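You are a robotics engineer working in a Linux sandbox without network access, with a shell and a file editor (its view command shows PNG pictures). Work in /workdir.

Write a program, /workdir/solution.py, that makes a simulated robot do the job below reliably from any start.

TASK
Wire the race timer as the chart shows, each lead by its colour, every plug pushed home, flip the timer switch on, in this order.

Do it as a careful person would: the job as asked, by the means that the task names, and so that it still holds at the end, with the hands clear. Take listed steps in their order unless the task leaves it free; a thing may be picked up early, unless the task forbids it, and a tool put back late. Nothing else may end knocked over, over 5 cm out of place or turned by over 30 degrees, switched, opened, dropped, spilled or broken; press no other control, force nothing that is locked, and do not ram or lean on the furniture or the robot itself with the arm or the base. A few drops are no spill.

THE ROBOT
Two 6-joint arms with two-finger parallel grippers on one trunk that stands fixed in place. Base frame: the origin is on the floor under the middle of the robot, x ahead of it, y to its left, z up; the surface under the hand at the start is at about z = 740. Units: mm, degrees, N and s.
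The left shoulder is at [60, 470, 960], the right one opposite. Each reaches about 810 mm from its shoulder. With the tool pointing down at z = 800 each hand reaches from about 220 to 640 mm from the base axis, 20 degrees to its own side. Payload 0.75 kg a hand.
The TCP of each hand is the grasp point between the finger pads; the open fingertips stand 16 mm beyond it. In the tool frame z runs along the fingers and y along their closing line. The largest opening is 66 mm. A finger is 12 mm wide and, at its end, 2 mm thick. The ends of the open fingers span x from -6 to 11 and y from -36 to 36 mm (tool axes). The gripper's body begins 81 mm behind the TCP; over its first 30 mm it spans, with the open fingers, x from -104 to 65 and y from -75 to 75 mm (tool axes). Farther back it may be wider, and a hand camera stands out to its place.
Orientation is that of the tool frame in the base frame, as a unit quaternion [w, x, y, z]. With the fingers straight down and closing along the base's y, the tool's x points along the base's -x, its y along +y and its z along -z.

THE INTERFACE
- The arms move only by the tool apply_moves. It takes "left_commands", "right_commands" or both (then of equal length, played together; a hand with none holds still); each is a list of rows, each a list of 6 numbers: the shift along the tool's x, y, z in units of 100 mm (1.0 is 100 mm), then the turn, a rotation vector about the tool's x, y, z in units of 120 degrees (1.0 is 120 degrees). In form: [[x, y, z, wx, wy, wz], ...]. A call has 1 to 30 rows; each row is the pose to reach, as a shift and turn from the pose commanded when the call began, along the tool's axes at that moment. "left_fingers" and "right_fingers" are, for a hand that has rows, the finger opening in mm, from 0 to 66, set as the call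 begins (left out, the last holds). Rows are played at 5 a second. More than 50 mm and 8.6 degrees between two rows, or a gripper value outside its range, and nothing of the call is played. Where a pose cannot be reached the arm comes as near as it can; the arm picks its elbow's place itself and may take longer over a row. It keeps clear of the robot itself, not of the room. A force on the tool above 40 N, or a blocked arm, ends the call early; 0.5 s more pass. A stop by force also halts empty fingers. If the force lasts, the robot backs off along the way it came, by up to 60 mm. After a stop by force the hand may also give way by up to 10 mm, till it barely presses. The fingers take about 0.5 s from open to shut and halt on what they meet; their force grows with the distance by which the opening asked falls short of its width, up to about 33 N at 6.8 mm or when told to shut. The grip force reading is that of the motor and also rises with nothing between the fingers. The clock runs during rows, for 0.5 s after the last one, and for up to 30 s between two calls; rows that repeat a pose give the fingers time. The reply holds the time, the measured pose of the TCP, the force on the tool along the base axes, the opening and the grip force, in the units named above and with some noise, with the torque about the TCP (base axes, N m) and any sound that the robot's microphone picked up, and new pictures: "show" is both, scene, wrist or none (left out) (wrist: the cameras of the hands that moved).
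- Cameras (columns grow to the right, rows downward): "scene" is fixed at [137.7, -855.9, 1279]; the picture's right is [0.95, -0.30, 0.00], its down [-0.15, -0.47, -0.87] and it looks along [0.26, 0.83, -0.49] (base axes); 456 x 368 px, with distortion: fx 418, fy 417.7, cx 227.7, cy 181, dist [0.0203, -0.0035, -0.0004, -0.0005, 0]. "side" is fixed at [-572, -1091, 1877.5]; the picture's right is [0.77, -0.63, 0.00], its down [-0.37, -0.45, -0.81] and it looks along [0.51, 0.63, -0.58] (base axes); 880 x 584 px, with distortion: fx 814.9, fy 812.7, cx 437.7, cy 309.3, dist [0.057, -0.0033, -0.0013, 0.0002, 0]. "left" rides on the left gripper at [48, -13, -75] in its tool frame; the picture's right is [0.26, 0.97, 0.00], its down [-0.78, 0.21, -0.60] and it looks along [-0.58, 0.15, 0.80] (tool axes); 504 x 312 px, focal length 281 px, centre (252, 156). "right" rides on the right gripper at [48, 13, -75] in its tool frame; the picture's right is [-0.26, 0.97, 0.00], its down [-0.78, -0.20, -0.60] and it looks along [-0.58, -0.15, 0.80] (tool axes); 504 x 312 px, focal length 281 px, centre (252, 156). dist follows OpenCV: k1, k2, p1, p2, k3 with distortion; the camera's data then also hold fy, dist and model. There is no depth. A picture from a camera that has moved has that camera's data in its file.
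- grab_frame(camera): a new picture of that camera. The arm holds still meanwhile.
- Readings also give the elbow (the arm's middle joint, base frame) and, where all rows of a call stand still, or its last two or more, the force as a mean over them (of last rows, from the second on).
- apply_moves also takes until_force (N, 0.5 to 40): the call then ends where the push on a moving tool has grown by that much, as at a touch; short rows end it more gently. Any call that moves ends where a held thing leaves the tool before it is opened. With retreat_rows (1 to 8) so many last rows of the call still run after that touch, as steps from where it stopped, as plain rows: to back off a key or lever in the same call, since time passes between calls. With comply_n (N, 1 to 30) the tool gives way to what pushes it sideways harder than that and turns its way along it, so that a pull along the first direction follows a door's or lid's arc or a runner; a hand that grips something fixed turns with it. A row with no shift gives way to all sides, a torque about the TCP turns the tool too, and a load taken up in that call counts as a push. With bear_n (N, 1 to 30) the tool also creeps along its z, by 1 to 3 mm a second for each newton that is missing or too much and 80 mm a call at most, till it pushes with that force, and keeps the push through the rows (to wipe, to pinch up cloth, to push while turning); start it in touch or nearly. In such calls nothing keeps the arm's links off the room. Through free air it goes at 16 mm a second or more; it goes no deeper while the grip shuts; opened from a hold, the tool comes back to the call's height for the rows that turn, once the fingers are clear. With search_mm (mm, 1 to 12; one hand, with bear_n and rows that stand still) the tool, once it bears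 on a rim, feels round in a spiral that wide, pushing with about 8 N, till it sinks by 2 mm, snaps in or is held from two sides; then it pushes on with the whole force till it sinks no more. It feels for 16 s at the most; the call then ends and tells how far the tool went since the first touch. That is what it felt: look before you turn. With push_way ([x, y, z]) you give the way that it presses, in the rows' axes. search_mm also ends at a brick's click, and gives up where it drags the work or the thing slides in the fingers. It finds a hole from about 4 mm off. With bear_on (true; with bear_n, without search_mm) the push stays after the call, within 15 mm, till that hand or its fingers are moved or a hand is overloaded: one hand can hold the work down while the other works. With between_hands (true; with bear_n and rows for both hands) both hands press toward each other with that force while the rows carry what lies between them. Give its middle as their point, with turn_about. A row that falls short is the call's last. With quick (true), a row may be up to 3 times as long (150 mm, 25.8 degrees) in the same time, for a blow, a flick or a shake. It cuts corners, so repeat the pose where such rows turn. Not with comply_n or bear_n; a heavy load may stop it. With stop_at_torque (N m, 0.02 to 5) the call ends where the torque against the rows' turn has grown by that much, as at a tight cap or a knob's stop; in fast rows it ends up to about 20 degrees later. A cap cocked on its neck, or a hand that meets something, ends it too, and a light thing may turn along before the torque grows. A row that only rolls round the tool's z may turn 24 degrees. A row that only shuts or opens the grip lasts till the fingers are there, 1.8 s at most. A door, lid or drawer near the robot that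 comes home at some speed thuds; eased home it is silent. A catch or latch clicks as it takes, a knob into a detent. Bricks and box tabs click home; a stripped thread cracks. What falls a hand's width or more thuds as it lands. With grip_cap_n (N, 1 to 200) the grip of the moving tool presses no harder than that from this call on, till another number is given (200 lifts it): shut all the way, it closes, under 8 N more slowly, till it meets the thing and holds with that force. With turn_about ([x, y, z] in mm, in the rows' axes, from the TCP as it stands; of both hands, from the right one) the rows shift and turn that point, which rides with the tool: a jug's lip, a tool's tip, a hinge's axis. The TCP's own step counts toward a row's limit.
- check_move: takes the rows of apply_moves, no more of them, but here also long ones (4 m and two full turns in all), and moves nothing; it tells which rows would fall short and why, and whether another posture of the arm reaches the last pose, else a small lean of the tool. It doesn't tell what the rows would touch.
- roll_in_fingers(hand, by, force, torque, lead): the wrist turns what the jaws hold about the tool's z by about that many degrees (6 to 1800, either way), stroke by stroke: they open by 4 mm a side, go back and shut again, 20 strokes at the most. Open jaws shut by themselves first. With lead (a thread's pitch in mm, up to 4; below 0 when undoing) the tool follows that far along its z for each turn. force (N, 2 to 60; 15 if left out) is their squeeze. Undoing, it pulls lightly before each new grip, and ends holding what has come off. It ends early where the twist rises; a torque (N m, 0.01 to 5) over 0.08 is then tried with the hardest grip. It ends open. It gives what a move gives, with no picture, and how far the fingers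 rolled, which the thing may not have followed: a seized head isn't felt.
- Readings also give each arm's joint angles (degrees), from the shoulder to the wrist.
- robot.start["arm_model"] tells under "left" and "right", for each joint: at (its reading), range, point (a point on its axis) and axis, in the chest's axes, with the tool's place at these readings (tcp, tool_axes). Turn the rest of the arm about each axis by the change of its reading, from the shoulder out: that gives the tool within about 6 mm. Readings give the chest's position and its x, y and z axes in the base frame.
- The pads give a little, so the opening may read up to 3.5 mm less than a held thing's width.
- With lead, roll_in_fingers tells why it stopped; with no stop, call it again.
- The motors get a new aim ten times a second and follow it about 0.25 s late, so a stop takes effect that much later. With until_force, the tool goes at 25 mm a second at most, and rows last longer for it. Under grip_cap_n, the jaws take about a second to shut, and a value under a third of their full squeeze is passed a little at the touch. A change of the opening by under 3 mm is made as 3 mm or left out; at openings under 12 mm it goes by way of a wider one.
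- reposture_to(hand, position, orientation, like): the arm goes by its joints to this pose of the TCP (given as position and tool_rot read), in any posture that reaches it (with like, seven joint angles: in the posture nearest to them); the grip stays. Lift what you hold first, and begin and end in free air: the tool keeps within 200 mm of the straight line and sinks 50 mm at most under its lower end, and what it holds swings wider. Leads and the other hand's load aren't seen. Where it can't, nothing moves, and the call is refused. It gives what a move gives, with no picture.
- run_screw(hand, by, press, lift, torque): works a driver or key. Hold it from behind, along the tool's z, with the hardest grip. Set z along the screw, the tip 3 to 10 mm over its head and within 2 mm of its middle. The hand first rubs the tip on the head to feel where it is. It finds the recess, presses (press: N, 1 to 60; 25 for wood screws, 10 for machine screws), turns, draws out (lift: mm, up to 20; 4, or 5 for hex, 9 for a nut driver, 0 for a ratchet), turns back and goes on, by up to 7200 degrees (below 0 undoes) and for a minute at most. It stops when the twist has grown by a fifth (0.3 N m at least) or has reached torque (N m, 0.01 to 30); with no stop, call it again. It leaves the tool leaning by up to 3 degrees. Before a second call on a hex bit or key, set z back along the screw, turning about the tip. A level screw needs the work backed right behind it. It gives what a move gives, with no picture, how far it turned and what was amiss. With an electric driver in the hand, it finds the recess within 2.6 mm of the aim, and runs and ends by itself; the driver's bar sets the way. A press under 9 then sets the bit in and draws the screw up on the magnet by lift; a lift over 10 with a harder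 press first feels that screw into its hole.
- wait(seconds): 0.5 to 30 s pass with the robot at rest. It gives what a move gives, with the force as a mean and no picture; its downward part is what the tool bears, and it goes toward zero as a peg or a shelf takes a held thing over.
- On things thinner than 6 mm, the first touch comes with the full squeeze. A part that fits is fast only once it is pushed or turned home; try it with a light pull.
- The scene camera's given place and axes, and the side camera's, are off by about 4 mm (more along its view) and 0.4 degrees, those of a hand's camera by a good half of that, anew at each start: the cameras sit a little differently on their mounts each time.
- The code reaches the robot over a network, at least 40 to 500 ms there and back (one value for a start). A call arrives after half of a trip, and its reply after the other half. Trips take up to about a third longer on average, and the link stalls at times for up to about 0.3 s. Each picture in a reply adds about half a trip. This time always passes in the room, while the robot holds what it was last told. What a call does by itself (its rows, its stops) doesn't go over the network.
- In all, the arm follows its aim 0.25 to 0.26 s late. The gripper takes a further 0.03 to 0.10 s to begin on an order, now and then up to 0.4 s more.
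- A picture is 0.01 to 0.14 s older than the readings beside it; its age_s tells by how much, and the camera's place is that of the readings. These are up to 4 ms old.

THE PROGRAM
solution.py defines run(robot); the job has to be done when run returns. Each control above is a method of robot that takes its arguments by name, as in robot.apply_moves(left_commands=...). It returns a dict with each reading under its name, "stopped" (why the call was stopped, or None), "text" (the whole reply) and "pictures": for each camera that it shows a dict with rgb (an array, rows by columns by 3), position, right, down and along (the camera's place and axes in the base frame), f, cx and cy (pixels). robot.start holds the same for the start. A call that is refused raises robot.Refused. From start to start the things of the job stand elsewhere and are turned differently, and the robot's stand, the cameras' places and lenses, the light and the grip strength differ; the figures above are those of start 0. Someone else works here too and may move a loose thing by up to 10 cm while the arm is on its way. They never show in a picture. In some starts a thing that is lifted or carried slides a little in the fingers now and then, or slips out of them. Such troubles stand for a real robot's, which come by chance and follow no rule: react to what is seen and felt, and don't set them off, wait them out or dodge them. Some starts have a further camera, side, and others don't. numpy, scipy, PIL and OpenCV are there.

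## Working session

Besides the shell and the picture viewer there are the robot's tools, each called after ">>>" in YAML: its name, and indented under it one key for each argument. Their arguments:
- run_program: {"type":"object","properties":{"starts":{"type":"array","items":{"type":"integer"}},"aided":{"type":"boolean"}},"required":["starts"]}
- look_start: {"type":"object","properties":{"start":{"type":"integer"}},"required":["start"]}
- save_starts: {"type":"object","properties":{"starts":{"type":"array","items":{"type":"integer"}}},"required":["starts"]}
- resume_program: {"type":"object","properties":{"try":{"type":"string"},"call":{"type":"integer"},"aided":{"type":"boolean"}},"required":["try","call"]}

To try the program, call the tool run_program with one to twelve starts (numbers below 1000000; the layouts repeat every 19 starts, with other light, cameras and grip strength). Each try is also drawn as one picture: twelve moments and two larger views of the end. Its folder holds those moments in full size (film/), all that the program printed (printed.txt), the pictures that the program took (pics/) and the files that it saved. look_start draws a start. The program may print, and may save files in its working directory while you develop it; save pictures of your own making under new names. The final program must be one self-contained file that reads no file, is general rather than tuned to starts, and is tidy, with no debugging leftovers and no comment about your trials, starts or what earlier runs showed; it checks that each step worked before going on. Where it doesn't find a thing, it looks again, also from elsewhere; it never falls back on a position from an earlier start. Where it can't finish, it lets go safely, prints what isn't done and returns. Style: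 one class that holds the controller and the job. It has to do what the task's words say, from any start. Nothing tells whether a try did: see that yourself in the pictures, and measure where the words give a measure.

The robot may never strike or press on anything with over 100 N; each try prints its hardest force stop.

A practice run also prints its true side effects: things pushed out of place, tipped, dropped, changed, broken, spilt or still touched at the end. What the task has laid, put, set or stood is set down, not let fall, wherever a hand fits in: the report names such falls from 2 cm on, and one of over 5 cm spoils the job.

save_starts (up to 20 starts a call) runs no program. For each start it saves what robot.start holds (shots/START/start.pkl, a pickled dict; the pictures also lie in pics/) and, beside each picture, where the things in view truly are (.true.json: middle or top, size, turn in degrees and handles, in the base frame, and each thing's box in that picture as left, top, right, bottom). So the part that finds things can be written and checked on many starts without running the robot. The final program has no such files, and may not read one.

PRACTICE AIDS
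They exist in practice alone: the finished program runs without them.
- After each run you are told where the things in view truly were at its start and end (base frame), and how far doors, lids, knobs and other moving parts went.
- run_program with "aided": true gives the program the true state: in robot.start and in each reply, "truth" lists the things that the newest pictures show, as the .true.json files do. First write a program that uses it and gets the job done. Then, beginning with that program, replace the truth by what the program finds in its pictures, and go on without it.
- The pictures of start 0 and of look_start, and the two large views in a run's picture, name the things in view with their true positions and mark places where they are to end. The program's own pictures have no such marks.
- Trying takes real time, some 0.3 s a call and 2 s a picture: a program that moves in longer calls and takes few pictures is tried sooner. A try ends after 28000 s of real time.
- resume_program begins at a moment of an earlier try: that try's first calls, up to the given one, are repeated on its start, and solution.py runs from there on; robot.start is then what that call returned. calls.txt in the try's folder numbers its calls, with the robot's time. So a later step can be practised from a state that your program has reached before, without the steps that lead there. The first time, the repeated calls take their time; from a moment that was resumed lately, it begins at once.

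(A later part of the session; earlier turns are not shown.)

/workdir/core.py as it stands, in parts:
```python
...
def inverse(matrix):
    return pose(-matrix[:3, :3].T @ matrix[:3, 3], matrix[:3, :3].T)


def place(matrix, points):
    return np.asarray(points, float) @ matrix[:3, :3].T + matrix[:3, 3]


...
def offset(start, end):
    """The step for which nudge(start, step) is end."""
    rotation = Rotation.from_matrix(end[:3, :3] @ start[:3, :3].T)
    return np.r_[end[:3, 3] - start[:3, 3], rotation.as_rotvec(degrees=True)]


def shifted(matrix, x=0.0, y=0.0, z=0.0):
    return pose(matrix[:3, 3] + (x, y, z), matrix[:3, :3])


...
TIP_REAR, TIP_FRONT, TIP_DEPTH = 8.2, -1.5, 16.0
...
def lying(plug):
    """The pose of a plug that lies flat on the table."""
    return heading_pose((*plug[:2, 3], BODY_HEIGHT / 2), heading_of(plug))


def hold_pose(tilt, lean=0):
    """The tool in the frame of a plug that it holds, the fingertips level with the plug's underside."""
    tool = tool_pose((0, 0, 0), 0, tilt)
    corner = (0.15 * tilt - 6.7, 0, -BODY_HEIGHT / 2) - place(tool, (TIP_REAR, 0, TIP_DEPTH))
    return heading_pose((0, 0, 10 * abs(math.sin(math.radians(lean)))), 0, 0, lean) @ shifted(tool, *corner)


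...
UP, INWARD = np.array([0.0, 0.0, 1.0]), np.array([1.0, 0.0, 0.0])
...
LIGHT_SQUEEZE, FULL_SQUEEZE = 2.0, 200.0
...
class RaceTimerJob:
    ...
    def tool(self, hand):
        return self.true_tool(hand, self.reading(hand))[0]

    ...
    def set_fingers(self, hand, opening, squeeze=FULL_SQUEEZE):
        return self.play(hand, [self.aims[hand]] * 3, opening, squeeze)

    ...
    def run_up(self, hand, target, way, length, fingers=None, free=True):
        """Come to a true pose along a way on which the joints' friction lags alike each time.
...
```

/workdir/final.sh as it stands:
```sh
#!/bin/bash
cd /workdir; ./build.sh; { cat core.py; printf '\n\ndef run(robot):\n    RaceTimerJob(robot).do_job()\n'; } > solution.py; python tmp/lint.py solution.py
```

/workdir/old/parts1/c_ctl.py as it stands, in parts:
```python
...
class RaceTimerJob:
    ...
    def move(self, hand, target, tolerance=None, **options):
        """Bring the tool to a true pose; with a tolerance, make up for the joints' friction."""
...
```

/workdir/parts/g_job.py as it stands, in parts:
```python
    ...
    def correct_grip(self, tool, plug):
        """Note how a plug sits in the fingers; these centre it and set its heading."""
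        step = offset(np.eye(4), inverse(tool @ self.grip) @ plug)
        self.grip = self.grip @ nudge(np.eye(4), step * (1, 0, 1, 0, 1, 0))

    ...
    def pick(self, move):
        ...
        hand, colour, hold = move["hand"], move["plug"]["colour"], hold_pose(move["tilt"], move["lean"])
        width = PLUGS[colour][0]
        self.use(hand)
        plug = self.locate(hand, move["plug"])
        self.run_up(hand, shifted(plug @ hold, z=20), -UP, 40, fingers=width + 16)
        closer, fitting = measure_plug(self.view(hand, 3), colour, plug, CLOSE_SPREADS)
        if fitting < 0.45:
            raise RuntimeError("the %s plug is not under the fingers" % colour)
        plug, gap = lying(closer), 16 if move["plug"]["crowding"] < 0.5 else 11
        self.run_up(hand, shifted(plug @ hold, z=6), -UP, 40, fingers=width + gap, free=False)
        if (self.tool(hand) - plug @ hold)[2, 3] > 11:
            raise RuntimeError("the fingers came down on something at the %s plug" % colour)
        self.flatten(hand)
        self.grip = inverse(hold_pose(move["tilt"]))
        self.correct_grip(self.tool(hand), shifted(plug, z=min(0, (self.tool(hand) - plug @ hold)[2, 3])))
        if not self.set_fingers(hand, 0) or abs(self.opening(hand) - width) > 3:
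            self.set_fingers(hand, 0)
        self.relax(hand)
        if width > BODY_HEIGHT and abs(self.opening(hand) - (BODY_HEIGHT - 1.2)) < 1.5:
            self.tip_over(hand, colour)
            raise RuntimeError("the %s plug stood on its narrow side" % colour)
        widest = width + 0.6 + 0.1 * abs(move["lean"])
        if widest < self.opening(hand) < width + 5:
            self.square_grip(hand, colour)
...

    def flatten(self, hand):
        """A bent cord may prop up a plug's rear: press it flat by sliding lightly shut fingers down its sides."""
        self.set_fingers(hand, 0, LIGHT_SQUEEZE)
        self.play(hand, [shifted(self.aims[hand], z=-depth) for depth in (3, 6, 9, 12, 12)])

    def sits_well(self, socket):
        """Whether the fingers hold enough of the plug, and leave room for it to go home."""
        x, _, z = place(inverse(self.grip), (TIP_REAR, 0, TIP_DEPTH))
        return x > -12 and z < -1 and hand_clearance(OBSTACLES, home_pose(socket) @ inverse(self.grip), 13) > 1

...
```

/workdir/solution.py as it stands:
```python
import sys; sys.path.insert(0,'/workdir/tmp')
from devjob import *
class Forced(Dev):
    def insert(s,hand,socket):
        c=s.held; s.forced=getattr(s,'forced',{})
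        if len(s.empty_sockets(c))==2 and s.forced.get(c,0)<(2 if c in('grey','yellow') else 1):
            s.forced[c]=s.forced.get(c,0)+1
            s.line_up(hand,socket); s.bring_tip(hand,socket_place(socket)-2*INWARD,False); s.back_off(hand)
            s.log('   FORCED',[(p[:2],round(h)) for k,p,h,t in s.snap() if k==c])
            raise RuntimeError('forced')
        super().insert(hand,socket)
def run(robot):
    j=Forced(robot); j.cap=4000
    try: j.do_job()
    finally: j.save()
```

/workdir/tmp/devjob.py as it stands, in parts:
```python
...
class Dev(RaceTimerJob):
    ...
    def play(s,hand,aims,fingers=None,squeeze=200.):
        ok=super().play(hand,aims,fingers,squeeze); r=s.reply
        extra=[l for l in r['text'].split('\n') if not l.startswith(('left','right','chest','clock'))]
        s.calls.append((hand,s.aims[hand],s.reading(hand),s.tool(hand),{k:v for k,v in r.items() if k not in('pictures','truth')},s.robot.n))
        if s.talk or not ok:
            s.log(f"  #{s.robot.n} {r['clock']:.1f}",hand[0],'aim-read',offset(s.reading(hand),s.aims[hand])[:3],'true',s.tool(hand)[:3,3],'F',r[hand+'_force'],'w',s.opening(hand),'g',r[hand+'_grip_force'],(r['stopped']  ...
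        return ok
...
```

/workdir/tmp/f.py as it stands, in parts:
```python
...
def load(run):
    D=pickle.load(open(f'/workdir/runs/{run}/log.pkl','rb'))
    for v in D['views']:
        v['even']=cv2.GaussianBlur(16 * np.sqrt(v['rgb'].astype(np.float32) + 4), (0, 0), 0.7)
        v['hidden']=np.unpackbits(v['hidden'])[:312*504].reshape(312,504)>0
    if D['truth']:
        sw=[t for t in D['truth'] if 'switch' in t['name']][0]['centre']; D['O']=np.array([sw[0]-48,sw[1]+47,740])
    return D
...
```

```bash
cd /workdir/tmp; export OMP_NUM_THREADS=1 OPENBLAS_NUM_THREADS=1; cat > u9.py <<'E'
from f import *
import re
for run in sys.argv[1:]:
    D=pickle.load(open(f'../runs/{run}/log.pkl','rb')); C=D['calls']; out=[]
    tipz=lambda c: place(c[3],(TIP_REAR,0,TIP_DEPTH))[2]
    for i in range(1,len(C)-4):
        h=C[i][0]; w=lambda k:C[k][4][h+'_gripper_width']; g=lambda k:C[k][4][h+'_grip_force']
        if w(i-1)>22 and w(i)<w(i-1)-4 and g(i)<9 and tipz(C[i])<20 and w(i)<22:
            out.append((tipz(C[i-1]),tipz(C[i]),tipz(C[i+1]),tipz(C[i+3]),C[i+1][4][h+'_force'][2],g(i),w(i),w(i+2),np.degrees(np.arcsin(abs(C[i][3][2,1]))),C[i][5]))
    A=np.array(out); print(run,len(A)); print(' min',A.min(0)[:9],'\n med',np.median(A,0)[:9],'\n max',A.max(0)[:9])
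    for a in A[(A[:,0]>9.5)|(A[:,2]>3)|(A[:,8]>5)]: print('    ',a)
    for l in open(f'../runs/{run}/trace.txt'):
        if 'came down' in l:
            n=int(re.search(r'#(\d+)',l).group(1)); print('  came down',[(c[5],round(tipz(c),1),c[4][c[0]+'_force'],offset(c[2],c[1])[:3]) for c in C if n-2<=c[5]<=n])
E
python3 u9.py 044_start136 044_start126 044_start127 044_start84
```

```text
044_start136 29
 min [ 3.9  2.4 -3.1 -3.2  4.9  1.3 12.7  0.   0. ] 
 med [ 6.4  5.5 -1.3 -1.  12.   3.7 12.7 11.9  0.1] 
 max [ 9.7  8.1  8.  10.5 22.4  4.4 18.9 18.4 18.2]
     [  9.1   5.8  -0.4  -0.1   7.    1.3  13.2  11.9  10.4 123. ]
     [  7.3   7.2   1.9   1.8  15.7   2.7  13.5  11.9  17.5 158. ]
     [  8.6   7.4  -0.6  -0.5   7.9   4.1  13.2  11.9  10.2 447. ]
     [  9.7   8.1   8.   10.5  17.1   2.1  16.5   0.   18.2 587. ]
     [  6.6   5.7   0.7   1.5  10.8   1.8  18.6  18.4  10.4 609. ]
     [  6.4   5.7   0.1   1.8   9.7   3.5  18.6  18.4  10.2 644. ]
     [  7.4   5.7   0.2   0.2  15.3   3.3  18.9  16.7  10.1 696. ]
044_start126 31
 min [ 4.   2.3 -2.7 -2.5  5.9  1.  12.6 11.8  0. ] 
 med [ 6.2  5.1 -1.3 -1.  12.3  3.8 12.9 11.9  0.1] 
 max [ 9.3  8.1  4.   6.9 23.   4.7 17.7 16.9 17.8]
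     [  7.2   7.4   4.    6.9   6.7   3.2  13.8  13.7  17.8 126. ]
     [  8.2   6.    1.7   0.1   8.5   3.7  13.3  11.9  10.3 538. ]
     [  8.7   8.1   0.4   0.4  11.9   1.   13.3  11.8  10.3 816. ]
     [  9.3   7.6  -1.3  -0.9  16.9   4.5  12.9  11.8  10.  995. ]
     [   7.3    6.4    0.2    1.6   15.5    2.7   13.7   11.8   10.3 1114. ]
  came down [(977, np.float64(7.7), [-6.5, 0.6, 1.3], array([4. , 6.4, 3.7])), (979, np.float64(12.7), [-8.7, 0.7, 6.8], array([ 2.3,  4.4, -2.8]))]
044_start127 26
 min [ 3.8  1.7 -3.1 -3.1  6.9  2.1 12.8 11.9  0. ] 
 med [ 5.8  4.3 -1.2 -0.7 14.6  2.5 12.8 11.9  0.2] 
 max [ 9.3  7.8  3.4  3.9 29.3  3.3 19.1 19.4 18.2]
     [  6.8   5.8  -0.2  -0.2  11.    3.3  13.6  11.9  10.4 425. ]
     [  8.3   7.7   3.4   3.9  14.7   2.5  19.1  19.4  18.1 560. ]
     [  9.3   7.8   3.4   3.8  13.1   2.4  19.1  19.1  18.2 637. ]
     [  5.5   4.4   0.4   1.4  12.9   2.7  18.8  18.3  10.5 672. ]
  came down [(101, np.float64(11.6), [-3.9, 5.4, 1.9], array([-0.5, -1.5, -0.1])), (103, np.float64(11.2), [-4.8, 7.9, 7.6], array([-1.5, -0.5, -5.3]))]
044_start84 26
 min [ 3.5  2.1 -3.  -2.8  6.1  2.5 12.7 11.7  0. ] 
 med [ 6.5  5.  -1.6 -1.4 12.1  3.8 12.7 11.7  0.1] 
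 max [10.1  8.1  2.3  3.8 29.7  4.5 19.1 19.3 18. ]
     [  7.6   6.8   1.5   1.7  11.6   3.8  13.6  11.7  10.5 390. ]
     [ 10.1   8.1   2.3   2.9  10.1   2.5  18.4  19.3  18.  527. ]
     [  7.3   6.4   2.2   3.8  10.2   3.3  18.9  16.8  10.2 562. ]
     [  8.4   6.8   2.2   2.9  11.2   3.6  19.1  19.1  17.9 614. ]
```

```bash
cd /workdir; python3 - <<'E'
p='parts/g_job.py'; s=open(p).read()
old=s[s.index("        plug, gap = lying(closer), 16"):s.index("        if not self.set_fingers(hand, 0) or abs(")]
new='''        plug, gap = lying(closer), 16 if move["plug"]["crowding"] < 0.5 else 11
        self.run_up(hand, shifted(plug @ hold, z=6 - 0.35 * abs(move["lean"])), -UP, 40, width + gap, free=False)
        if self.height_over(hand, plug @ hold) > 11:
            raise RuntimeError("the fingers came down on something at the %s plug" % colour)
        self.flatten(hand, plug @ hold)
        self.grip = inverse(hold_pose(move["tilt"]))
        self.correct_grip(self.tool(hand), shifted(plug, z=min(0, self.height_over(hand, plug @ hold))))
'''
s=s.replace(old,new)
old=s[s.index("    def flatten(self, hand):"):s.index("    def sits_well")]
new='''    def height_over(self, hand, tool):
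        return self.tool(hand)[2, 3] - tool[2, 3]

    def flatten(self, hand, tool):
        """A bent cord may prop up a plug's rear: press it flat by sliding lightly shut fingers down its sides."""
        self.set_fingers(hand, 0, LIGHT_SQUEEZE)
        depth = self.height_over(hand, tool) + 5.5
        self.play(hand, [shifted(self.aims[hand], z=-depth * share) for share in (0.25, 0.5, 0.75, 1, 1)])

'''
s=s.replace(old,new)
open(p,'w').write(s)
E
sed -i 's/def flatten(hand):/def flatten(hand,t):/' tmp/devjob.py; ./final.sh; wc solution.py; sed -n '/def pick/,/def sits_well/p' solution.py; tail -5 solution.py; cp solution.py old/solution_045.py; cp -r parts old/parts_045
```

```text
unused top ['run']
unused methods ['__init__']
unused attrs set()
  2023  13294 108507 solution.py
    def pick(self, move):
        """Take a plug off the table by the sides of its body."""
        hand, colour, hold = move["hand"], move["plug"]["colour"], hold_pose(move["tilt"], move["lean"])
        width = PLUGS[colour][0]
        self.use(hand)
        plug = self.locate(hand, move["plug"])
        self.run_up(hand, shifted(plug @ hold, z=20), -UP, 40, fingers=width + 16)
        closer, fitting = measure_plug(self.view(hand, 3), colour, plug, CLOSE_SPREADS)
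        if fitting < 0.45:
            raise RuntimeError("the %s plug is not under the fingers" % colour)
        plug, gap = lying(closer), 16 if move["plug"]["crowding"] < 0.5 else 11
        self.run_up(hand, shifted(plug @ hold, z=6 - 0.35 * abs(move["lean"])), -UP, 40, width + gap, free=False)
        if self.height_over(hand, plug @ hold) > 11:
            raise RuntimeError("the fingers came down on something at the %s plug" % colour)
        self.flatten(hand, plug @ hold)
        self.grip = inverse(hold_pose(move["tilt"]))
        self.correct_grip(self.tool(hand), shifted(plug, z=min(0, self.height_over(hand, plug @ hold))))
        if not self.set_fingers(hand, 0) or abs(self.opening(hand) - width) > 3:
            self.set_fingers(hand, 0)
        self.relax(hand)
        if width > BODY_HEIGHT and abs(self.opening(hand) - (BODY_HEIGHT - 1.2)) < 1.5:
            self.tip_over(hand, colour)
            raise RuntimeError("the %s plug stood on its narrow side" % colour)
        widest = width + 0.6 + 0.1 * abs(move["lean"])
        if widest < self.opening(hand) < width + 5:
            self.square_grip(hand, colour)
        if not width - 3 < self.opening(hand) < widest:
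            raise RuntimeError("the fingers shut to %.1f mm on the %s plug" % (self.opening(hand), colour))
        self.held, self.refuge = colour, spot_of(plug)
        self.shift(hand, (CARRY_HEIGHT - BODY_HEIGHT / 2) * UP)
        if not self.measure_grip(self.view(hand)):
            raise RuntimeError("the %s plug does not sit well in the fingers" % colour)

    def height_over(self, hand, tool):
        return self.tool(hand)[2, 3] - tool[2, 3]

    def flatten(self, hand, tool):
        """A bent cord may prop up a plug's rear: press it flat by sliding lightly shut fingers down its sides."""
        self.set_fingers(hand, 0, LIGHT_SQUEEZE)
        depth = self.height_over(hand, tool) + 5.5
        self.play(hand, [shifted(self.aims[hand], z=-depth * share) for share in (0.25, 0.5, 0.75, 1, 1)])

    def sits_well(self, socket):
        print("Not done: " + ", ".join(undone) if undone else "All leads are plugged in and the timer is on.")


def run(robot):
    RaceTimerJob(robot).do_job()
```

>>> run_program:
  starts: [137,138,139,140,141,142,143,144,145,146,147,148]

```text
start 137: the program ran to its end; ended at 1165 s after 513 calls; force stops 0; side effects: none; picture: runs/045_start137/film.png
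truly, at the start (base frame, mm): red lead middle [264.0, 196.0, 743.0]; red plug middle [296.0, 407.0, 746.0], turned -9.0 degrees; red plug middle [232.0, -16.0, 746.0], turned 171.0 degrees; black lead middle [338.0, -265.0, 743.0]; black plug middle [276.0, -143.0, 746.0], turned 27.0 degrees; black plug middle [400.0, -387.0, 746.0], turned -153.0 degrees; grey lead middle [380.0, 355.0, 743.0]; grey plug middle [331.0, 482.0, 746.0], turned 21.0 degrees; grey plug middle [430.0, 227.0, 746.0], turned -159.0 degrees; blue lead middle [395.0, -155.0, 743.0]; blue plug middle [448.0, 52.0, 746.0], turned -15.0 degrees; blue plug middle [341.0, -362.0, 747.0], turned 165.0 degrees; yellow lead middle [375.0, 62.0, 743.0]; yellow plug middle [361.0, 260.0, 746.0], turned 5.0 degrees; yellow plug middle [376.0, -135.0, 746.0], turned 176.0 degrees; timer switch middle [528.0, -12.0, 816.0], slid to 0.0 (shut 0.0, open 15.0)
truly, at the end (base frame, mm): red lead middle [381.0, -98.0, 759.0]; red plug middle [469.0, -240.0, 780.0], turned -90.0 degrees; red plug middle [468.0, 35.0, 780.0], turned -90.0 degrees; black lead middle [397.0, 155.0, 762.0]; black plug middle [467.0, 115.0, 780.0], turned -90.0 degrees; black plug middle [466.0, 210.0, 780.0], turned -90.0 degrees; grey lead middle [394.0, -84.0, 771.0]; grey plug middle [466.0, -45.0, 781.0], turned -90.0 degrees; grey plug middle [466.0, -140.0, 781.0], turned -90.0 degrees; blue lead middle [382.0, -147.0, 758.0]; blue plug middle [469.0, -5.0, 780.0], turned -89.0 degrees; blue plug middle [469.0, -280.0, 780.0], turned -90.0 degrees; yellow lead middle [380.0, 195.0, 759.0]; yellow plug middle [469.0, 75.0, 780.0], turned -90.0 degrees; yellow plug middle [469.0, 305.0, 780.0], turned -90.0 degrees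; timer switch middle [528.0, -27.0, 816.0], slid to 15.0 (shut 0.0, open 15.0)
truly, parts that move: timer switch slides from 0 (shut) to 15 (open) mm: 0 at the start, 0 to 15 on the way, 15 at the end
All leads are plugged in and the timer is on.

start 138: the program ran to its end; ended at 1239 s after 536 calls; force stops 0; side effects: none; picture: runs/045_start138/film.png
truly, at the start (base frame, mm): red lead middle [331.0, 268.0, 743.0]; red plug middle [356.0, 56.0, 746.0], turned -174.0 degrees; black lead middle [240.0, -244.0, 743.0]; black plug middle [243.0, -107.0, 746.0], turned -1.0 degrees; black plug middle [238.0, -381.0, 746.0], turned 179.0 degrees; grey lead middle [333.0, 355.0, 745.0]; grey plug middle [356.0, 489.0, 746.0], turned -12.0 degrees; grey plug middle [316.0, 219.0, 747.0], turned 175.0 degrees; blue lead middle [391.0, -124.0, 744.0]; blue plug middle [400.0, 77.0, 746.0], turned 17.0 degrees; blue plug middle [351.0, -327.0, 746.0], turned 178.0 degrees; yellow lead middle [381.0, -60.0, 743.0]; yellow plug middle [363.0, 138.0, 746.0], turned 5.0 degrees; yellow plug middle [399.0, -258.0, 746.0], turned -176.0 degrees; timer switch middle [528.0, -12.0, 816.0], slid to 0.0 (shut 0.0, open 15.0)
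truly, at the end (base frame, mm): red lead middle [381.0, -99.0, 758.0]; red plug middle [469.0, -240.0, 780.0], turned -90.0 degrees; red plug middle [469.0, 35.0, 780.0], turned -90.0 degrees; black lead middle [397.0, 154.0, 762.0]; black plug middle [467.0, 210.0, 780.0], turned -90.0 degrees; black plug middle [467.0, 115.0, 780.0], turned -91.0 degrees; grey lead middle [397.0, -85.0, 763.0]; grey plug middle [466.0, -45.0, 780.0], turned -90.0 degrees; grey plug middle [466.0, -140.0, 780.0], turned -90.0 degrees; blue lead middle [382.0, -146.0, 756.0]; blue plug middle [469.0, -5.0, 780.0], turned -90.0 degrees; blue plug middle [469.0, -280.0, 780.0], turned -90.0 degrees; yellow lead middle [381.0, 195.0, 757.0]; yellow plug middle [469.0, 305.0, 780.0], turned -90.0 degrees; yellow plug middle [469.0, 75.0, 780.0], turned -90.0 degrees; timer switch middle [528.0, -28.0, 816.0], slid to 15.0 (shut 0.0, open 15.0)
truly, parts that move: timer switch slides from 0 (shut) to 15 (open) mm: 0 at the start, 0 to 15 on the way, 15 at the end
All leads are plugged in and the timer is on.

start 139: the program ran to its end; ended at 1101 s after 543 calls; force stops 0; side effects: none; picture: runs/045_start139/film.png
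truly, at the start (base frame, mm): red lead middle [417.0, 41.0, 744.0]; red plug middle [402.0, 253.0, 746.0], turned 0.0 degrees; red plug middle [426.0, -170.0, 746.0], turned 178.0 degrees; black lead middle [398.0, -296.0, 743.0]; black plug middle [346.0, -170.0, 746.0], turned 22.0 degrees; black plug middle [450.0, -423.0, 746.0], turned -158.0 degrees; grey lead middle [432.0, 254.0, 743.0]; grey plug middle [378.0, 380.0, 746.0], turned 23.0 degrees; grey plug middle [486.0, 129.0, 746.0], turned -157.0 degrees; blue lead middle [362.0, -181.0, 743.0]; blue plug middle [381.0, 32.0, 746.0], turned -5.0 degrees; blue plug middle [342.0, -394.0, 746.0], turned 175.0 degrees; yellow lead middle [449.0, -58.0, 744.0]; yellow plug middle [444.0, 119.0, 747.0], turned -24.0 degrees; yellow plug middle [494.0, -241.0, 746.0], turned -180.0 degrees; timer switch middle [578.0, -62.0, 816.0], slid to 0.0 (shut 0.0, open 15.0)
truly, at the end (base frame, mm): red lead middle [431.0, -150.0, 757.0]; red plug middle [519.0, -15.0, 780.0], turned -89.0 degrees; red plug middle [519.0, -290.0, 780.0], turned -90.0 degrees; black lead middle [448.0, 105.0, 762.0]; black plug middle [517.0, 160.0, 780.0], turned -91.0 degrees; black plug middle [517.0, 65.0, 780.0], turned -90.0 degrees; grey lead middle [444.0, -136.0, 766.0]; grey plug middle [516.0, -190.0, 780.0], turned -89.0 degrees; grey plug middle [516.0, -95.0, 780.0], turned -90.0 degrees; blue lead middle [432.0, -197.0, 757.0]; blue plug middle [519.0, -330.0, 780.0], turned -90.0 degrees; blue plug middle [519.0, -55.0, 780.0], turned -89.0 degrees; yellow lead middle [431.0, 145.0, 758.0]; yellow plug middle [519.0, 25.0, 780.0], turned -91.0 degrees; yellow plug middle [519.0, 255.0, 780.0], turned -90.0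 degrees; timer switch middle [578.0, -78.0, 816.0], slid to 15.0 (shut 0.0, open 15.0)
truly, parts that move: timer switch slides from 0 (shut) to 15 (open) mm: 0 at the start, 0 to 15 on the way, 15 at the end
All leads are plugged in and the timer is on.

start 140: the program ran to its end; ended at 1139 s after 517 calls; force stops 0; side effects: none; picture: runs/045_start140/film.png
truly, at the start (base frame, mm): red lead middle [314.0, 231.0, 743.0]; red plug middle [345.0, 443.0, 746.0], turned -8.0 degrees; red plug middle [284.0, 20.0, 746.0], turned 172.0 degrees; black lead middle [332.0, -295.0, 743.0]; black plug middle [297.0, -163.0, 746.0], turned 15.0 degrees; black plug middle [366.0, -428.0, 746.0], turned -165.0 degrees; grey lead middle [450.0, 118.0, 743.0]; grey plug middle [457.0, 254.0, 746.0], turned -3.0 degrees; grey plug middle [443.0, -19.0, 746.0], turned 177.0 degrees; blue lead middle [423.0, -169.0, 743.0]; blue plug middle [413.0, 45.0, 746.0], turned 2.0 degrees; blue plug middle [428.0, -383.0, 746.0], turned -178.0 degrees; yellow lead middle [383.0, 7.0, 743.0]; yellow plug middle [357.0, 204.0, 746.0], turned 8.0 degrees; yellow plug middle [408.0, -191.0, 746.0], turned -174.0 degrees; timer switch middle [528.0, -112.0, 816.0], slid to 0.0 (shut 0.0, open 15.0)
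truly, at the end (base frame, mm): red lead middle [380.0, -198.0, 759.0]; red plug middle [469.0, -65.0, 780.0], turned -89.0 degrees; red plug middle [469.0, -340.0, 780.0], turned -90.0 degrees; black lead middle [397.0, 55.0, 761.0]; black plug middle [467.0, 110.0, 780.0], turned -90.0 degrees; black plug middle [466.0, 15.0, 779.0], turned -90.0 degrees; grey lead middle [395.0, -185.0, 768.0]; grey plug middle [466.0, -145.0, 780.0], turned -90.0 degrees; grey plug middle [466.0, -240.0, 780.0], turned -88.0 degrees; blue lead middle [382.0, -247.0, 757.0]; blue plug middle [469.0, -380.0, 780.0], turned -90.0 degrees; blue plug middle [469.0, -105.0, 780.0], turned -89.0 degrees; yellow lead middle [381.0, 95.0, 757.0]; yellow plug middle [469.0, 205.0, 780.0], turned -90.0 degrees; yellow plug middle [469.0, -25.0, 780.0], turned -90.0 degrees; timer switch middle [528.0, -127.0, 816.0], slid to 15.0 (shut 0.0, open 15.0)
truly, parts that move: timer switch slides from 0 (shut) to 15 (open) mm: 0 at the start, 0 to 15 on the way, 15 at the end
All leads are plugged in and the timer is on.

start 141: the program ran to its end; ended at 1220 s after 498 calls; force stops 0; side effects: none; picture: runs/045_start141/film.png
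truly, at the start (base frame, mm): red lead middle [378.0, 340.0, 743.0]; red plug middle [402.0, 553.0, 746.0], turned -7.0 degrees; red plug middle [353.0, 128.0, 746.0], turned 173.0 degrees; black lead middle [297.0, -142.0, 743.0]; black plug middle [301.0, -6.0, 746.0], turned -2.0 degrees; black plug middle [293.0, -279.0, 746.0], turned 178.0 degrees; grey lead middle [413.0, 299.0, 743.0]; grey plug middle [397.0, 435.0, 746.0], turned 7.0 degrees; grey plug middle [429.0, 163.0, 746.0], turned -173.0 degrees; blue lead middle [363.0, -133.0, 743.0]; blue plug middle [313.0, 75.0, 746.0], turned 13.0 degrees; blue plug middle [412.0, -341.0, 746.0], turned -167.0 degrees; yellow lead middle [408.0, 69.0, 743.0]; yellow plug middle [394.0, 268.0, 746.0], turned 4.0 degrees; yellow plug middle [423.0, -129.0, 746.0], turned -176.0 degrees; timer switch middle [528.0, -12.0, 816.0], slid to 0.0 (shut 0.0, open 15.0)
truly, at the end (base frame, mm): red lead middle [381.0, -98.0, 758.0]; red plug middle [469.0, -240.0, 780.0], turned -90.0 degrees; red plug middle [469.0, 35.0, 780.0], turned -90.0 degrees; black lead middle [397.0, 156.0, 761.0]; black plug middle [467.0, 210.0, 780.0], turned -90.0 degrees; black plug middle [466.0, 115.0, 780.0], turned -91.0 degrees; grey lead middle [394.0, -84.0, 769.0]; grey plug middle [466.0, -45.0, 780.0], turned -90.0 degrees; grey plug middle [466.0, -140.0, 781.0], turned -90.0 degrees; blue lead middle [382.0, -147.0, 758.0]; blue plug middle [469.0, -5.0, 780.0], turned -89.0 degrees; blue plug middle [469.0, -280.0, 780.0], turned -90.0 degrees; yellow lead middle [380.0, 195.0, 758.0]; yellow plug middle [469.0, 305.0, 780.0], turned -90.0 degrees; yellow plug middle [469.0, 75.0, 780.0], turned -90.0 degrees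; timer switch middle [528.0, -27.0, 816.0], slid to 15.0 (shut 0.0, open 15.0)
truly, parts that move: timer switch slides from 0 (shut) to 15 (open) mm: 0 at the start, 0 to 15 on the way, 15 at the end
All leads are plugged in and the timer is on.

start 142: the program ran to its end; ended at 1072 s after 506 calls; force stops 0; side effects: none; picture: runs/045_start142/film.png
truly, at the start (base frame, mm): red lead middle [341.0, 312.0, 743.0]; red plug middle [326.0, 525.0, 746.0], turned 4.0 degrees; red plug middle [355.0, 98.0, 746.0], turned -176.0 degrees; black lead middle [290.0, -277.0, 743.0]; black plug middle [296.0, -140.0, 746.0], turned -2.0 degrees; black plug middle [285.0, -414.0, 746.0], turned 178.0 degrees; grey lead middle [422.0, 281.0, 743.0]; grey plug middle [434.0, 417.0, 746.0], turned -5.0 degrees; grey plug middle [408.0, 145.0, 746.0], turned 175.0 degrees; blue lead middle [403.0, -175.0, 743.0]; blue plug middle [346.0, 31.0, 746.0], turned 15.0 degrees; blue plug middle [458.0, -382.0, 746.0], turned -164.0 degrees; yellow lead middle [432.0, -72.0, 743.0]; yellow plug middle [455.0, 125.0, 746.0], turned -4.0 degrees; yellow plug middle [392.0, -266.0, 747.0], turned 163.0 degrees; timer switch middle [528.0, -12.0, 816.0], slid to 0.0 (shut 0.0, open 15.0)
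truly, at the end (base frame, mm): red lead middle [381.0, -97.0, 759.0]; red plug middle [469.0, 35.0, 780.0], turned -90.0 degrees; red plug middle [469.0, -240.0, 780.0], turned -90.0 degrees; black lead middle [398.0, 154.0, 762.0]; black plug middle [467.0, 210.0, 780.0], turned -90.0 degrees; black plug middle [467.0, 115.0, 780.0], turned -90.0 degrees; grey lead middle [395.0, -84.0, 768.0]; grey plug middle [466.0, -45.0, 780.0], turned -90.0 degrees; grey plug middle [466.0, -140.0, 780.0], turned -90.0 degrees; blue lead middle [382.0, -147.0, 757.0]; blue plug middle [469.0, -280.0, 780.0], turned -90.0 degrees; blue plug middle [469.0, -5.0, 780.0], turned -89.0 degrees; yellow lead middle [381.0, 195.0, 759.0]; yellow plug middle [469.0, 75.0, 780.0], turned -90.0 degrees; yellow plug middle [469.0, 305.0, 780.0], turned -90.0 degrees; timer switch middle [528.0, -28.0, 816.0], slid to 15.0 (shut 0.0, open 15.0)
truly, parts that move: timer switch slides from 0 (shut) to 15 (open) mm: 0 at the start, 0 to 15 on the way, 15 at the end
All leads are plugged in and the timer is on.

start 143: the program ran to its end; ended at 1114 s after 447 calls; force stops 0; side effects: none; picture: runs/045_start143/film.png
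truly, at the start (base frame, mm): red lead middle [266.0, 211.0, 743.0]; red plug middle [248.0, 425.0, 746.0], turned 5.0 degrees; red plug middle [283.0, -2.0, 746.0], turned -175.0 degrees; black lead middle [239.0, -243.0, 743.0]; black plug middle [241.0, -106.0, 746.0], turned -1.0 degrees; black plug middle [238.0, -380.0, 746.0], turned 179.0 degrees; grey lead middle [335.0, 335.0, 743.0]; grey plug middle [334.0, 471.0, 746.0], turned 0.0 degrees; grey plug middle [336.0, 198.0, 746.0], turned -180.0 degrees; blue lead middle [413.0, -117.0, 743.0]; blue plug middle [397.0, 97.0, 746.0], turned 4.0 degrees; blue plug middle [428.0, -330.0, 746.0], turned -176.0 degrees; yellow lead middle [366.0, -61.0, 743.0]; yellow plug middle [328.0, 134.0, 746.0], turned 11.0 degrees; yellow plug middle [405.0, -256.0, 746.0], turned -169.0 degrees; timer switch middle [528.0, -12.0, 816.0], slid to 0.0 (shut 0.0, open 15.0)
truly, at the end (base frame, mm): red lead middle [381.0, -97.0, 759.0]; red plug middle [469.0, 35.0, 780.0], turned -90.0 degrees; red plug middle [469.0, -240.0, 780.0], turned -90.0 degrees; black lead middle [397.0, 155.0, 762.0]; black plug middle [467.0, 210.0, 780.0], turned -91.0 degrees; black plug middle [467.0, 115.0, 780.0], turned -90.0 degrees; grey lead middle [395.0, -85.0, 764.0]; grey plug middle [466.0, -140.0, 780.0], turned -90.0 degrees; grey plug middle [466.0, -45.0, 780.0], turned -90.0 degrees; blue lead middle [382.0, -147.0, 757.0]; blue plug middle [469.0, -280.0, 780.0], turned -90.0 degrees; blue plug middle [469.0, -5.0, 780.0], turned -89.0 degrees; yellow lead middle [381.0, 195.0, 759.0]; yellow plug middle [469.0, 75.0, 780.0], turned -90.0 degrees; yellow plug middle [469.0, 305.0, 780.0], turned -90.0 degrees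; timer switch middle [528.0, -28.0, 816.0], slid to 15.0 (shut 0.0, open 15.0)
truly, parts that move: timer switch slides from 0 (shut) to 15 (open) mm: 0 at the start, 0 to 15 on the way, 15 at the end
All leads are plugged in and the timer is on.

start 144: the program ran to its end; ended at 1061 s after 523 calls; force stops 0; side effects: none; picture: runs/045_start144/film.png
truly, at the start (base frame, mm): red lead middle [346.0, 187.0, 743.0]; red plug middle [407.0, 393.0, 746.0], turned -16.0 degrees; red plug middle [286.0, -18.0, 746.0], turned 164.0 degrees; black lead middle [323.0, -164.0, 743.0]; black plug middle [351.0, -30.0, 746.0], turned -12.0 degrees; black plug middle [294.0, -298.0, 746.0], turned 168.0 degrees; grey lead middle [296.0, 212.0, 743.0]; grey plug middle [297.0, 348.0, 746.0], turned -1.0 degrees; grey plug middle [294.0, 75.0, 746.0], turned 179.0 degrees; blue lead middle [404.0, -228.0, 743.0]; blue plug middle [447.0, -19.0, 746.0], turned -12.0 degrees; blue plug middle [361.0, -438.0, 746.0], turned 168.0 degrees; yellow lead middle [408.0, -66.0, 743.0]; yellow plug middle [412.0, 133.0, 746.0], turned -1.0 degrees; yellow plug middle [405.0, -265.0, 747.0], turned -179.0 degrees; timer switch middle [528.0, -12.0, 816.0], slid to 0.0 (shut 0.0, open 15.0)
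truly, at the end (base frame, mm): red lead middle [381.0, -98.0, 759.0]; red plug middle [469.0, -240.0, 780.0], turned -90.0 degrees; red plug middle [469.0, 35.0, 780.0], turned -90.0 degrees; black lead middle [396.0, 155.0, 760.0]; black plug middle [466.0, 115.0, 779.0], turned -90.0 degrees; black plug middle [466.0, 210.0, 779.0], turned -91.0 degrees; grey lead middle [395.0, -85.0, 765.0]; grey plug middle [466.0, -140.0, 780.0], turned -89.0 degrees; grey plug middle [466.0, -45.0, 780.0], turned -90.0 degrees; blue lead middle [382.0, -146.0, 757.0]; blue plug middle [469.0, -280.0, 780.0], turned -90.0 degrees; blue plug middle [469.0, -5.0, 780.0], turned -90.0 degrees; yellow lead middle [381.0, 195.0, 757.0]; yellow plug middle [469.0, 305.0, 780.0], turned -91.0 degrees; yellow plug middle [469.0, 75.0, 780.0], turned -91.0 degrees; timer switch middle [528.0, -28.0, 816.0], slid to 15.0 (shut 0.0, open 15.0)
truly, parts that move: timer switch slides from 0 (shut) to 15 (open) mm: 0 at the start, 0 to 15 on the way, 15 at the end
All leads are plugged in and the timer is on.

start 145: the program ran to its end; ended at 1262 s after 569 calls; force stops 0; side effects: none; picture: runs/045_start145/film.png
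truly, at the start (base frame, mm): red lead middle [381.0, 126.0, 743.0]; red plug middle [426.0, 335.0, 746.0], turned -12.0 degrees; red plug middle [336.0, -83.0, 746.0], turned 168.0 degrees; black lead middle [372.0, -236.0, 743.0]; black plug middle [414.0, -105.0, 746.0], turned -18.0 degrees; black plug middle [330.0, -365.0, 746.0], turned 162.0 degrees; grey lead middle [456.0, 77.0, 745.0]; grey plug middle [435.0, 211.0, 746.0], turned 6.0 degrees; grey plug middle [492.0, -55.0, 748.0], turned -160.0 degrees; blue lead middle [452.0, -360.0, 743.0]; blue plug middle [498.0, -151.0, 746.0], turned -12.0 degrees; blue plug middle [406.0, -569.0, 746.0], turned 168.0 degrees; yellow lead middle [441.0, -157.0, 743.0]; yellow plug middle [486.0, 37.0, 746.0], turned -12.0 degrees; yellow plug middle [397.0, -351.0, 746.0], turned 167.0 degrees; timer switch middle [578.0, -112.0, 816.0], slid to 0.0 (shut 0.0, open 15.0)
truly, at the end (base frame, mm): red lead middle [430.0, -198.0, 759.0]; red plug middle [519.0, -65.0, 780.0], turned -89.0 degrees; red plug middle [519.0, -340.0, 780.0], turned -90.0 degrees; black lead middle [447.0, 55.0, 761.0]; black plug middle [517.0, 15.0, 780.0], turned -91.0 degrees; black plug middle [516.0, 110.0, 781.0], turned -91.0 degrees; grey lead middle [444.0, -186.0, 767.0]; grey plug middle [516.0, -240.0, 781.0], turned -89.0 degrees; grey plug middle [516.0, -145.0, 780.0], turned -89.0 degrees; blue lead middle [432.0, -246.0, 757.0]; blue plug middle [519.0, -380.0, 780.0], turned -90.0 degrees; blue plug middle [519.0, -105.0, 780.0], turned -89.0 degrees; yellow lead middle [431.0, 95.0, 758.0]; yellow plug middle [519.0, 205.0, 780.0], turned -90.0 degrees; yellow plug middle [519.0, -25.0, 780.0], turned -90.0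 degrees; timer switch middle [578.0, -128.0, 816.0], slid to 15.0 (shut 0.0, open 15.0)
truly, parts that move: timer switch slides from 0 (shut) to 15 (open) mm: 0 at the start, 0 to 15 on the way, 15 at the end
All leads are plugged in and the timer is on.

start 146: the program ran to its end; ended at 1183 s after 564 calls; force stops 0; side effects: none; picture: runs/045_start146/film.png
truly, at the start (base frame, mm): red lead middle [393.0, 113.0, 744.0]; red plug middle [425.0, 325.0, 747.0], turned 1.0 degrees; red plug middle [357.0, -100.0, 746.0], turned 174.0 degrees; black lead middle [340.0, -188.0, 743.0]; black plug middle [296.0, -59.0, 746.0], turned 19.0 degrees; black plug middle [384.0, -317.0, 746.0], turned -161.0 degrees; grey lead middle [415.0, 267.0, 743.0]; grey plug middle [407.0, 403.0, 746.0], turned 3.0 degrees; grey plug middle [422.0, 131.0, 746.0], turned -177.0 degrees; blue lead middle [416.0, -165.0, 743.0]; blue plug middle [427.0, 48.0, 746.0], turned -3.0 degrees; blue plug middle [403.0, -379.0, 746.0], turned 177.0 degrees; yellow lead middle [368.0, 95.0, 744.0]; yellow plug middle [372.0, 278.0, 746.0], turned -23.0 degrees; yellow plug middle [416.0, -93.0, 746.0], turned -170.0 degrees; timer switch middle [528.0, -12.0, 816.0], slid to 0.0 (shut 0.0, open 15.0)
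truly, at the end (base frame, mm): red lead middle [381.0, -98.0, 759.0]; red plug middle [469.0, -240.0, 780.0], turned -90.0 degrees; red plug middle [469.0, 35.0, 780.0], turned -90.0 degrees; black lead middle [397.0, 155.0, 762.0]; black plug middle [466.0, 115.0, 780.0], turned -91.0 degrees; black plug middle [467.0, 210.0, 780.0], turned -90.0 degrees; grey lead middle [395.0, -85.0, 767.0]; grey plug middle [466.0, -45.0, 780.0], turned -90.0 degrees; grey plug middle [466.0, -140.0, 780.0], turned -89.0 degrees; blue lead middle [382.0, -147.0, 757.0]; blue plug middle [469.0, -280.0, 780.0], turned -90.0 degrees; blue plug middle [469.0, -5.0, 780.0], turned -89.0 degrees; yellow lead middle [380.0, 195.0, 759.0]; yellow plug middle [469.0, 75.0, 780.0], turned -90.0 degrees; yellow plug middle [469.0, 305.0, 780.0], turned -90.0 degrees; timer switch middle [528.0, -28.0, 816.0], slid to 15.0 (shut 0.0, open 15.0)
truly, parts that move: timer switch slides from 0 (shut) to 15 (open) mm: 0 at the start, 0 to 15 on the way, 15 at the end
Setback: the fingers came down on something at the blue plug
All leads are plugged in and the timer is on.

start 147: the program ran to its end; ended at 1049 s after 500 calls; force stops 0; side effects: none; picture: runs/045_start147/film.png
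truly, at the start (base frame, mm): red lead middle [274.0, 248.0, 743.0]; red plug middle [260.0, 462.0, 746.0], turned 4.0 degrees; red plug middle [288.0, 35.0, 746.0], turned -176.0 degrees; black lead middle [268.0, -206.0, 743.0]; black plug middle [252.0, -70.0, 746.0], turned 7.0 degrees; black plug middle [284.0, -341.0, 746.0], turned -173.0 degrees; grey lead middle [310.0, 285.0, 743.0]; grey plug middle [298.0, 421.0, 746.0], turned 5.0 degrees; grey plug middle [323.0, 149.0, 746.0], turned -175.0 degrees; blue lead middle [416.0, -62.0, 743.0]; blue plug middle [423.0, 152.0, 746.0], turned -2.0 degrees; blue plug middle [410.0, -276.0, 746.0], turned 179.0 degrees; yellow lead middle [384.0, 25.0, 743.0]; yellow plug middle [364.0, 223.0, 746.0], turned 5.0 degrees; yellow plug middle [417.0, -172.0, 747.0], turned -165.0 degrees; timer switch middle [528.0, -12.0, 816.0], slid to 0.0 (shut 0.0, open 15.0)
truly, at the end (base frame, mm): red lead middle [380.0, -97.0, 759.0]; red plug middle [469.0, 35.0, 780.0], turned -90.0 degrees; red plug middle [468.0, -240.0, 780.0], turned -90.0 degrees; black lead middle [397.0, 155.0, 761.0]; black plug middle [467.0, 115.0, 780.0], turned -90.0 degrees; black plug middle [467.0, 210.0, 781.0], turned -90.0 degrees; grey lead middle [395.0, -85.0, 768.0]; grey plug middle [466.0, -45.0, 780.0], turned -90.0 degrees; grey plug middle [466.0, -141.0, 780.0], turned -89.0 degrees; blue lead middle [382.0, -146.0, 757.0]; blue plug middle [469.0, -280.0, 780.0], turned -90.0 degrees; blue plug middle [469.0, -5.0, 780.0], turned -89.0 degrees; yellow lead middle [381.0, 195.0, 759.0]; yellow plug middle [469.0, 75.0, 780.0], turned -90.0 degrees; yellow plug middle [469.0, 305.0, 780.0], turned -90.0 degrees;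 timer switch middle [528.0, -28.0, 816.0], slid to 15.0 (shut 0.0, open 15.0)
truly, parts that move: timer switch slides from 0 (shut) to 15 (open) mm: 0 at the start, 0 to 15 on the way, 15 at the end
All leads are plugged in and the timer is on.

start 148: the program ran to its end; ended at 1045 s after 505 calls; force stops 0; side effects: none; picture: runs/045_start148/film.png
truly, at the start (base frame, mm): red lead middle [355.0, 236.0, 743.0]; red plug middle [411.0, 443.0, 746.0], turned -15.0 degrees; red plug middle [299.0, 29.0, 746.0], turned 165.0 degrees; black lead middle [316.0, -316.0, 743.0]; black plug middle [320.0, -179.0, 746.0], turned -2.0 degrees; black plug middle [312.0, -452.0, 746.0], turned 178.0 degrees; grey lead middle [456.0, 218.0, 743.0]; grey plug middle [428.0, 351.0, 746.0], turned 12.0 degrees; grey plug middle [483.0, 84.0, 746.0], turned -168.0 degrees; blue lead middle [382.0, -232.0, 743.0]; blue plug middle [367.0, -19.0, 746.0], turned 5.0 degrees; blue plug middle [387.0, -446.0, 746.0], turned -180.0 degrees; yellow lead middle [420.0, -135.0, 743.0]; yellow plug middle [372.0, 58.0, 746.0], turned 14.0 degrees; yellow plug middle [469.0, -328.0, 746.0], turned -166.0 degrees; timer switch middle [578.0, -62.0, 816.0], slid to 0.0 (shut 0.0, open 15.0)
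truly, at the end (base frame, mm): red lead middle [430.0, -148.0, 758.0]; red plug middle [518.0, -15.0, 780.0], turned -89.0 degrees; red plug middle [519.0, -290.0, 780.0], turned -90.0 degrees; black lead middle [448.0, 103.0, 762.0]; black plug middle [517.0, 160.0, 780.0], turned -90.0 degrees; black plug middle [516.0, 65.0, 781.0], turned -90.0 degrees; grey lead middle [444.0, -136.0, 766.0]; grey plug middle [516.0, -190.0, 780.0], turned -90.0 degrees; grey plug middle [516.0, -95.0, 780.0], turned -90.0 degrees; blue lead middle [432.0, -197.0, 757.0]; blue plug middle [519.0, -330.0, 780.0], turned -90.0 degrees; blue plug middle [519.0, -55.0, 780.0], turned -89.0 degrees; yellow lead middle [431.0, 145.0, 759.0]; yellow plug middle [519.0, 25.0, 780.0], turned -90.0 degrees; yellow plug middle [518.0, 255.0, 780.0], turned -90.0 degrees; timer switch middle [578.0, -78.0, 816.0], slid to 15.0 (shut 0.0, open 15.0)
truly, parts that move: timer switch slides from 0 (shut) to 15 (open) mm: 0 at the start, 0 to 15 on the way, 15 at the end
All leads are plugged in and the timer is on.
```

```bash
cd /workdir; ls runs/045_start148; tail -4 runs/045_start148/calls.txt | cut -c1-200; grep -ci "snap" runs/045_start1*/calls.txt; for r in 137 138 139 140 141 142 143 144 145 146 147 148; do echo -n "$r: "; tail -45 runs/045_start$r/calls.txt | awk '{printf "%s", ($4=="grab_frame")?"g":"m"}'; echo; done; grep -h CHECK runs/044_start*/trace.txt | awk '{print}' | cut -c1-90 | head -20
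```

```text
calls.txt
film
film.png
pics
printed.txt
solution.py
502 1040.1 s apply_moves
503 1041.5 s apply_moves
504 1041.6 s grab_frame
505 1045.0 s apply_moves
runs/045_start137/calls.txt:0
runs/045_start138/calls.txt:0
runs/045_start139/calls.txt:0
runs/045_start140/calls.txt:0
runs/045_start141/calls.txt:0
runs/045_start142/calls.txt:0
runs/045_start143/calls.txt:0
runs/045_start144/calls.txt:0
runs/045_start145/calls.txt:0
runs/045_start146/calls.txt:0
runs/045_start147/calls.txt:0
runs/045_start148/calls.txt:0
137: gmmmmmmmmgmgmgmgmgmgmmgmgmgmgmgmmmmmmmmmmmmgm
138: mmmmmmmmmgmgmgmgmgmgmmgmgmgmgmgmmmmmmmmmmmmgm
139: mmmmmmmmmgmgmgmgmmgmgmgmgmgmgmgmmmmmmmmmmmmgm
140: gmmmmmmmmgmgmgmgmmgmgmgmgmgmgmgmmmmmmmmmmmmgm
141: gmmmmmmmmgmgmgmgmgmgmmgmgmgmgmgmmmmmmmmmmmmgm
142: mmmmmmmmmgmgmgmgmgmgmmgmgmgmgmgmmmmmmmmmmmmgm
143: mmmmmmmmmgmgmgmgmgmgmmgmgmgmgmgmmmmmmmmmmmmgm
144: mmmmmmmmmgmgmgmgmgmgmmgmgmgmgmgmmmmmmmmmmmmgm
145: mmmmmmmmmgmgmgmmgmgmgmgmgmgmgmgmmmmmmmmmmmmgm
146: gmmmmmmmmgmgmgmgmgmgmmgmgmgmgmgmmmmmmmmmmmmgm
147: gmmmmmmmmgmgmgmgmgmgmmgmgmgmgmgmmmmmmmmmmmmgm
148: gmmmmmmmmgmgmgmgmmgmgmgmgmgmgmgmmmmmmmmmmmmgm
[2447 #1166 v208] CHECK gate box 0.6 fit 0.98 [-11.    0.6   0. ]
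[2449 #1168 v209] CHECK battery 0.5 fit 0.92 [-13.    0.1   0. ]
[2452 #1170 v210] CHECK timer power 0.4 fit 0.98 [-13.   0.   0.]
[2461 #1173 v211] CHECK timer gate 0.3 fit 0.94 [-11.   0.   0.]
[2463 #1175 v212] CHECK timer lane 1 0.8 fit 1.00 [-11.   0.   0.]
[2465 #1177 v213] CHECK timer lane 2 0.5 fit 1.00 [-11.   0.   0.]
[2467 #1179 v214] CHECK timer screen 0.6 fit 0.87 [-14.   0.   0.]
[2470 #1181 v215] CHECK screen 1.1 fit 0.99 [-14.   -0.5   0. ]
[2472 #1183 v216] CHECK finish lane 1 0.3 fit 0.92 [-11.   -1.2   0. ]
[2474 #1185 v217] CHECK finish lane 2 0.3 fit 0.92 [-11.   -1.7   0. ]
[2152 #1022 v185] CHECK gate box 0.7 fit 0.98 [-11.    0.6   0. ]
[2154 #1024 v186] CHECK battery 0.3 fit 0.92 [-13.    0.1   0. ]
[2157 #1026 v187] CHECK timer power 0.6 fit 1.00 [-13.   0.   0.]
[2159 #1028 v188] CHECK timer gate 0.6 fit 1.00 [-11.   0.   0.]
[2161 #1030 v189] CHECK timer lane 1 0.6 fit 1.00 [-11.   0.   0.]
[2163 #1032 v190] CHECK timer lane 2 0.5 fit 1.00 [-11.   0.   0.]
[2172 #1035 v191] CHECK timer screen 0.5 fit 0.77 [-14.   0.   0.]
[2174 #1037 v192] CHECK screen 0.4 fit 0.97 [-14.   -0.5   0. ]
[2176 #1039 v193] CHECK finish lane 1 0.1 fit 0.95 [-11.   -1.2   0. ]
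[2179 #1041 v194] CHECK finish lane 2 0.1 fit 0.92 [-11.   -1.7   0. ]
```

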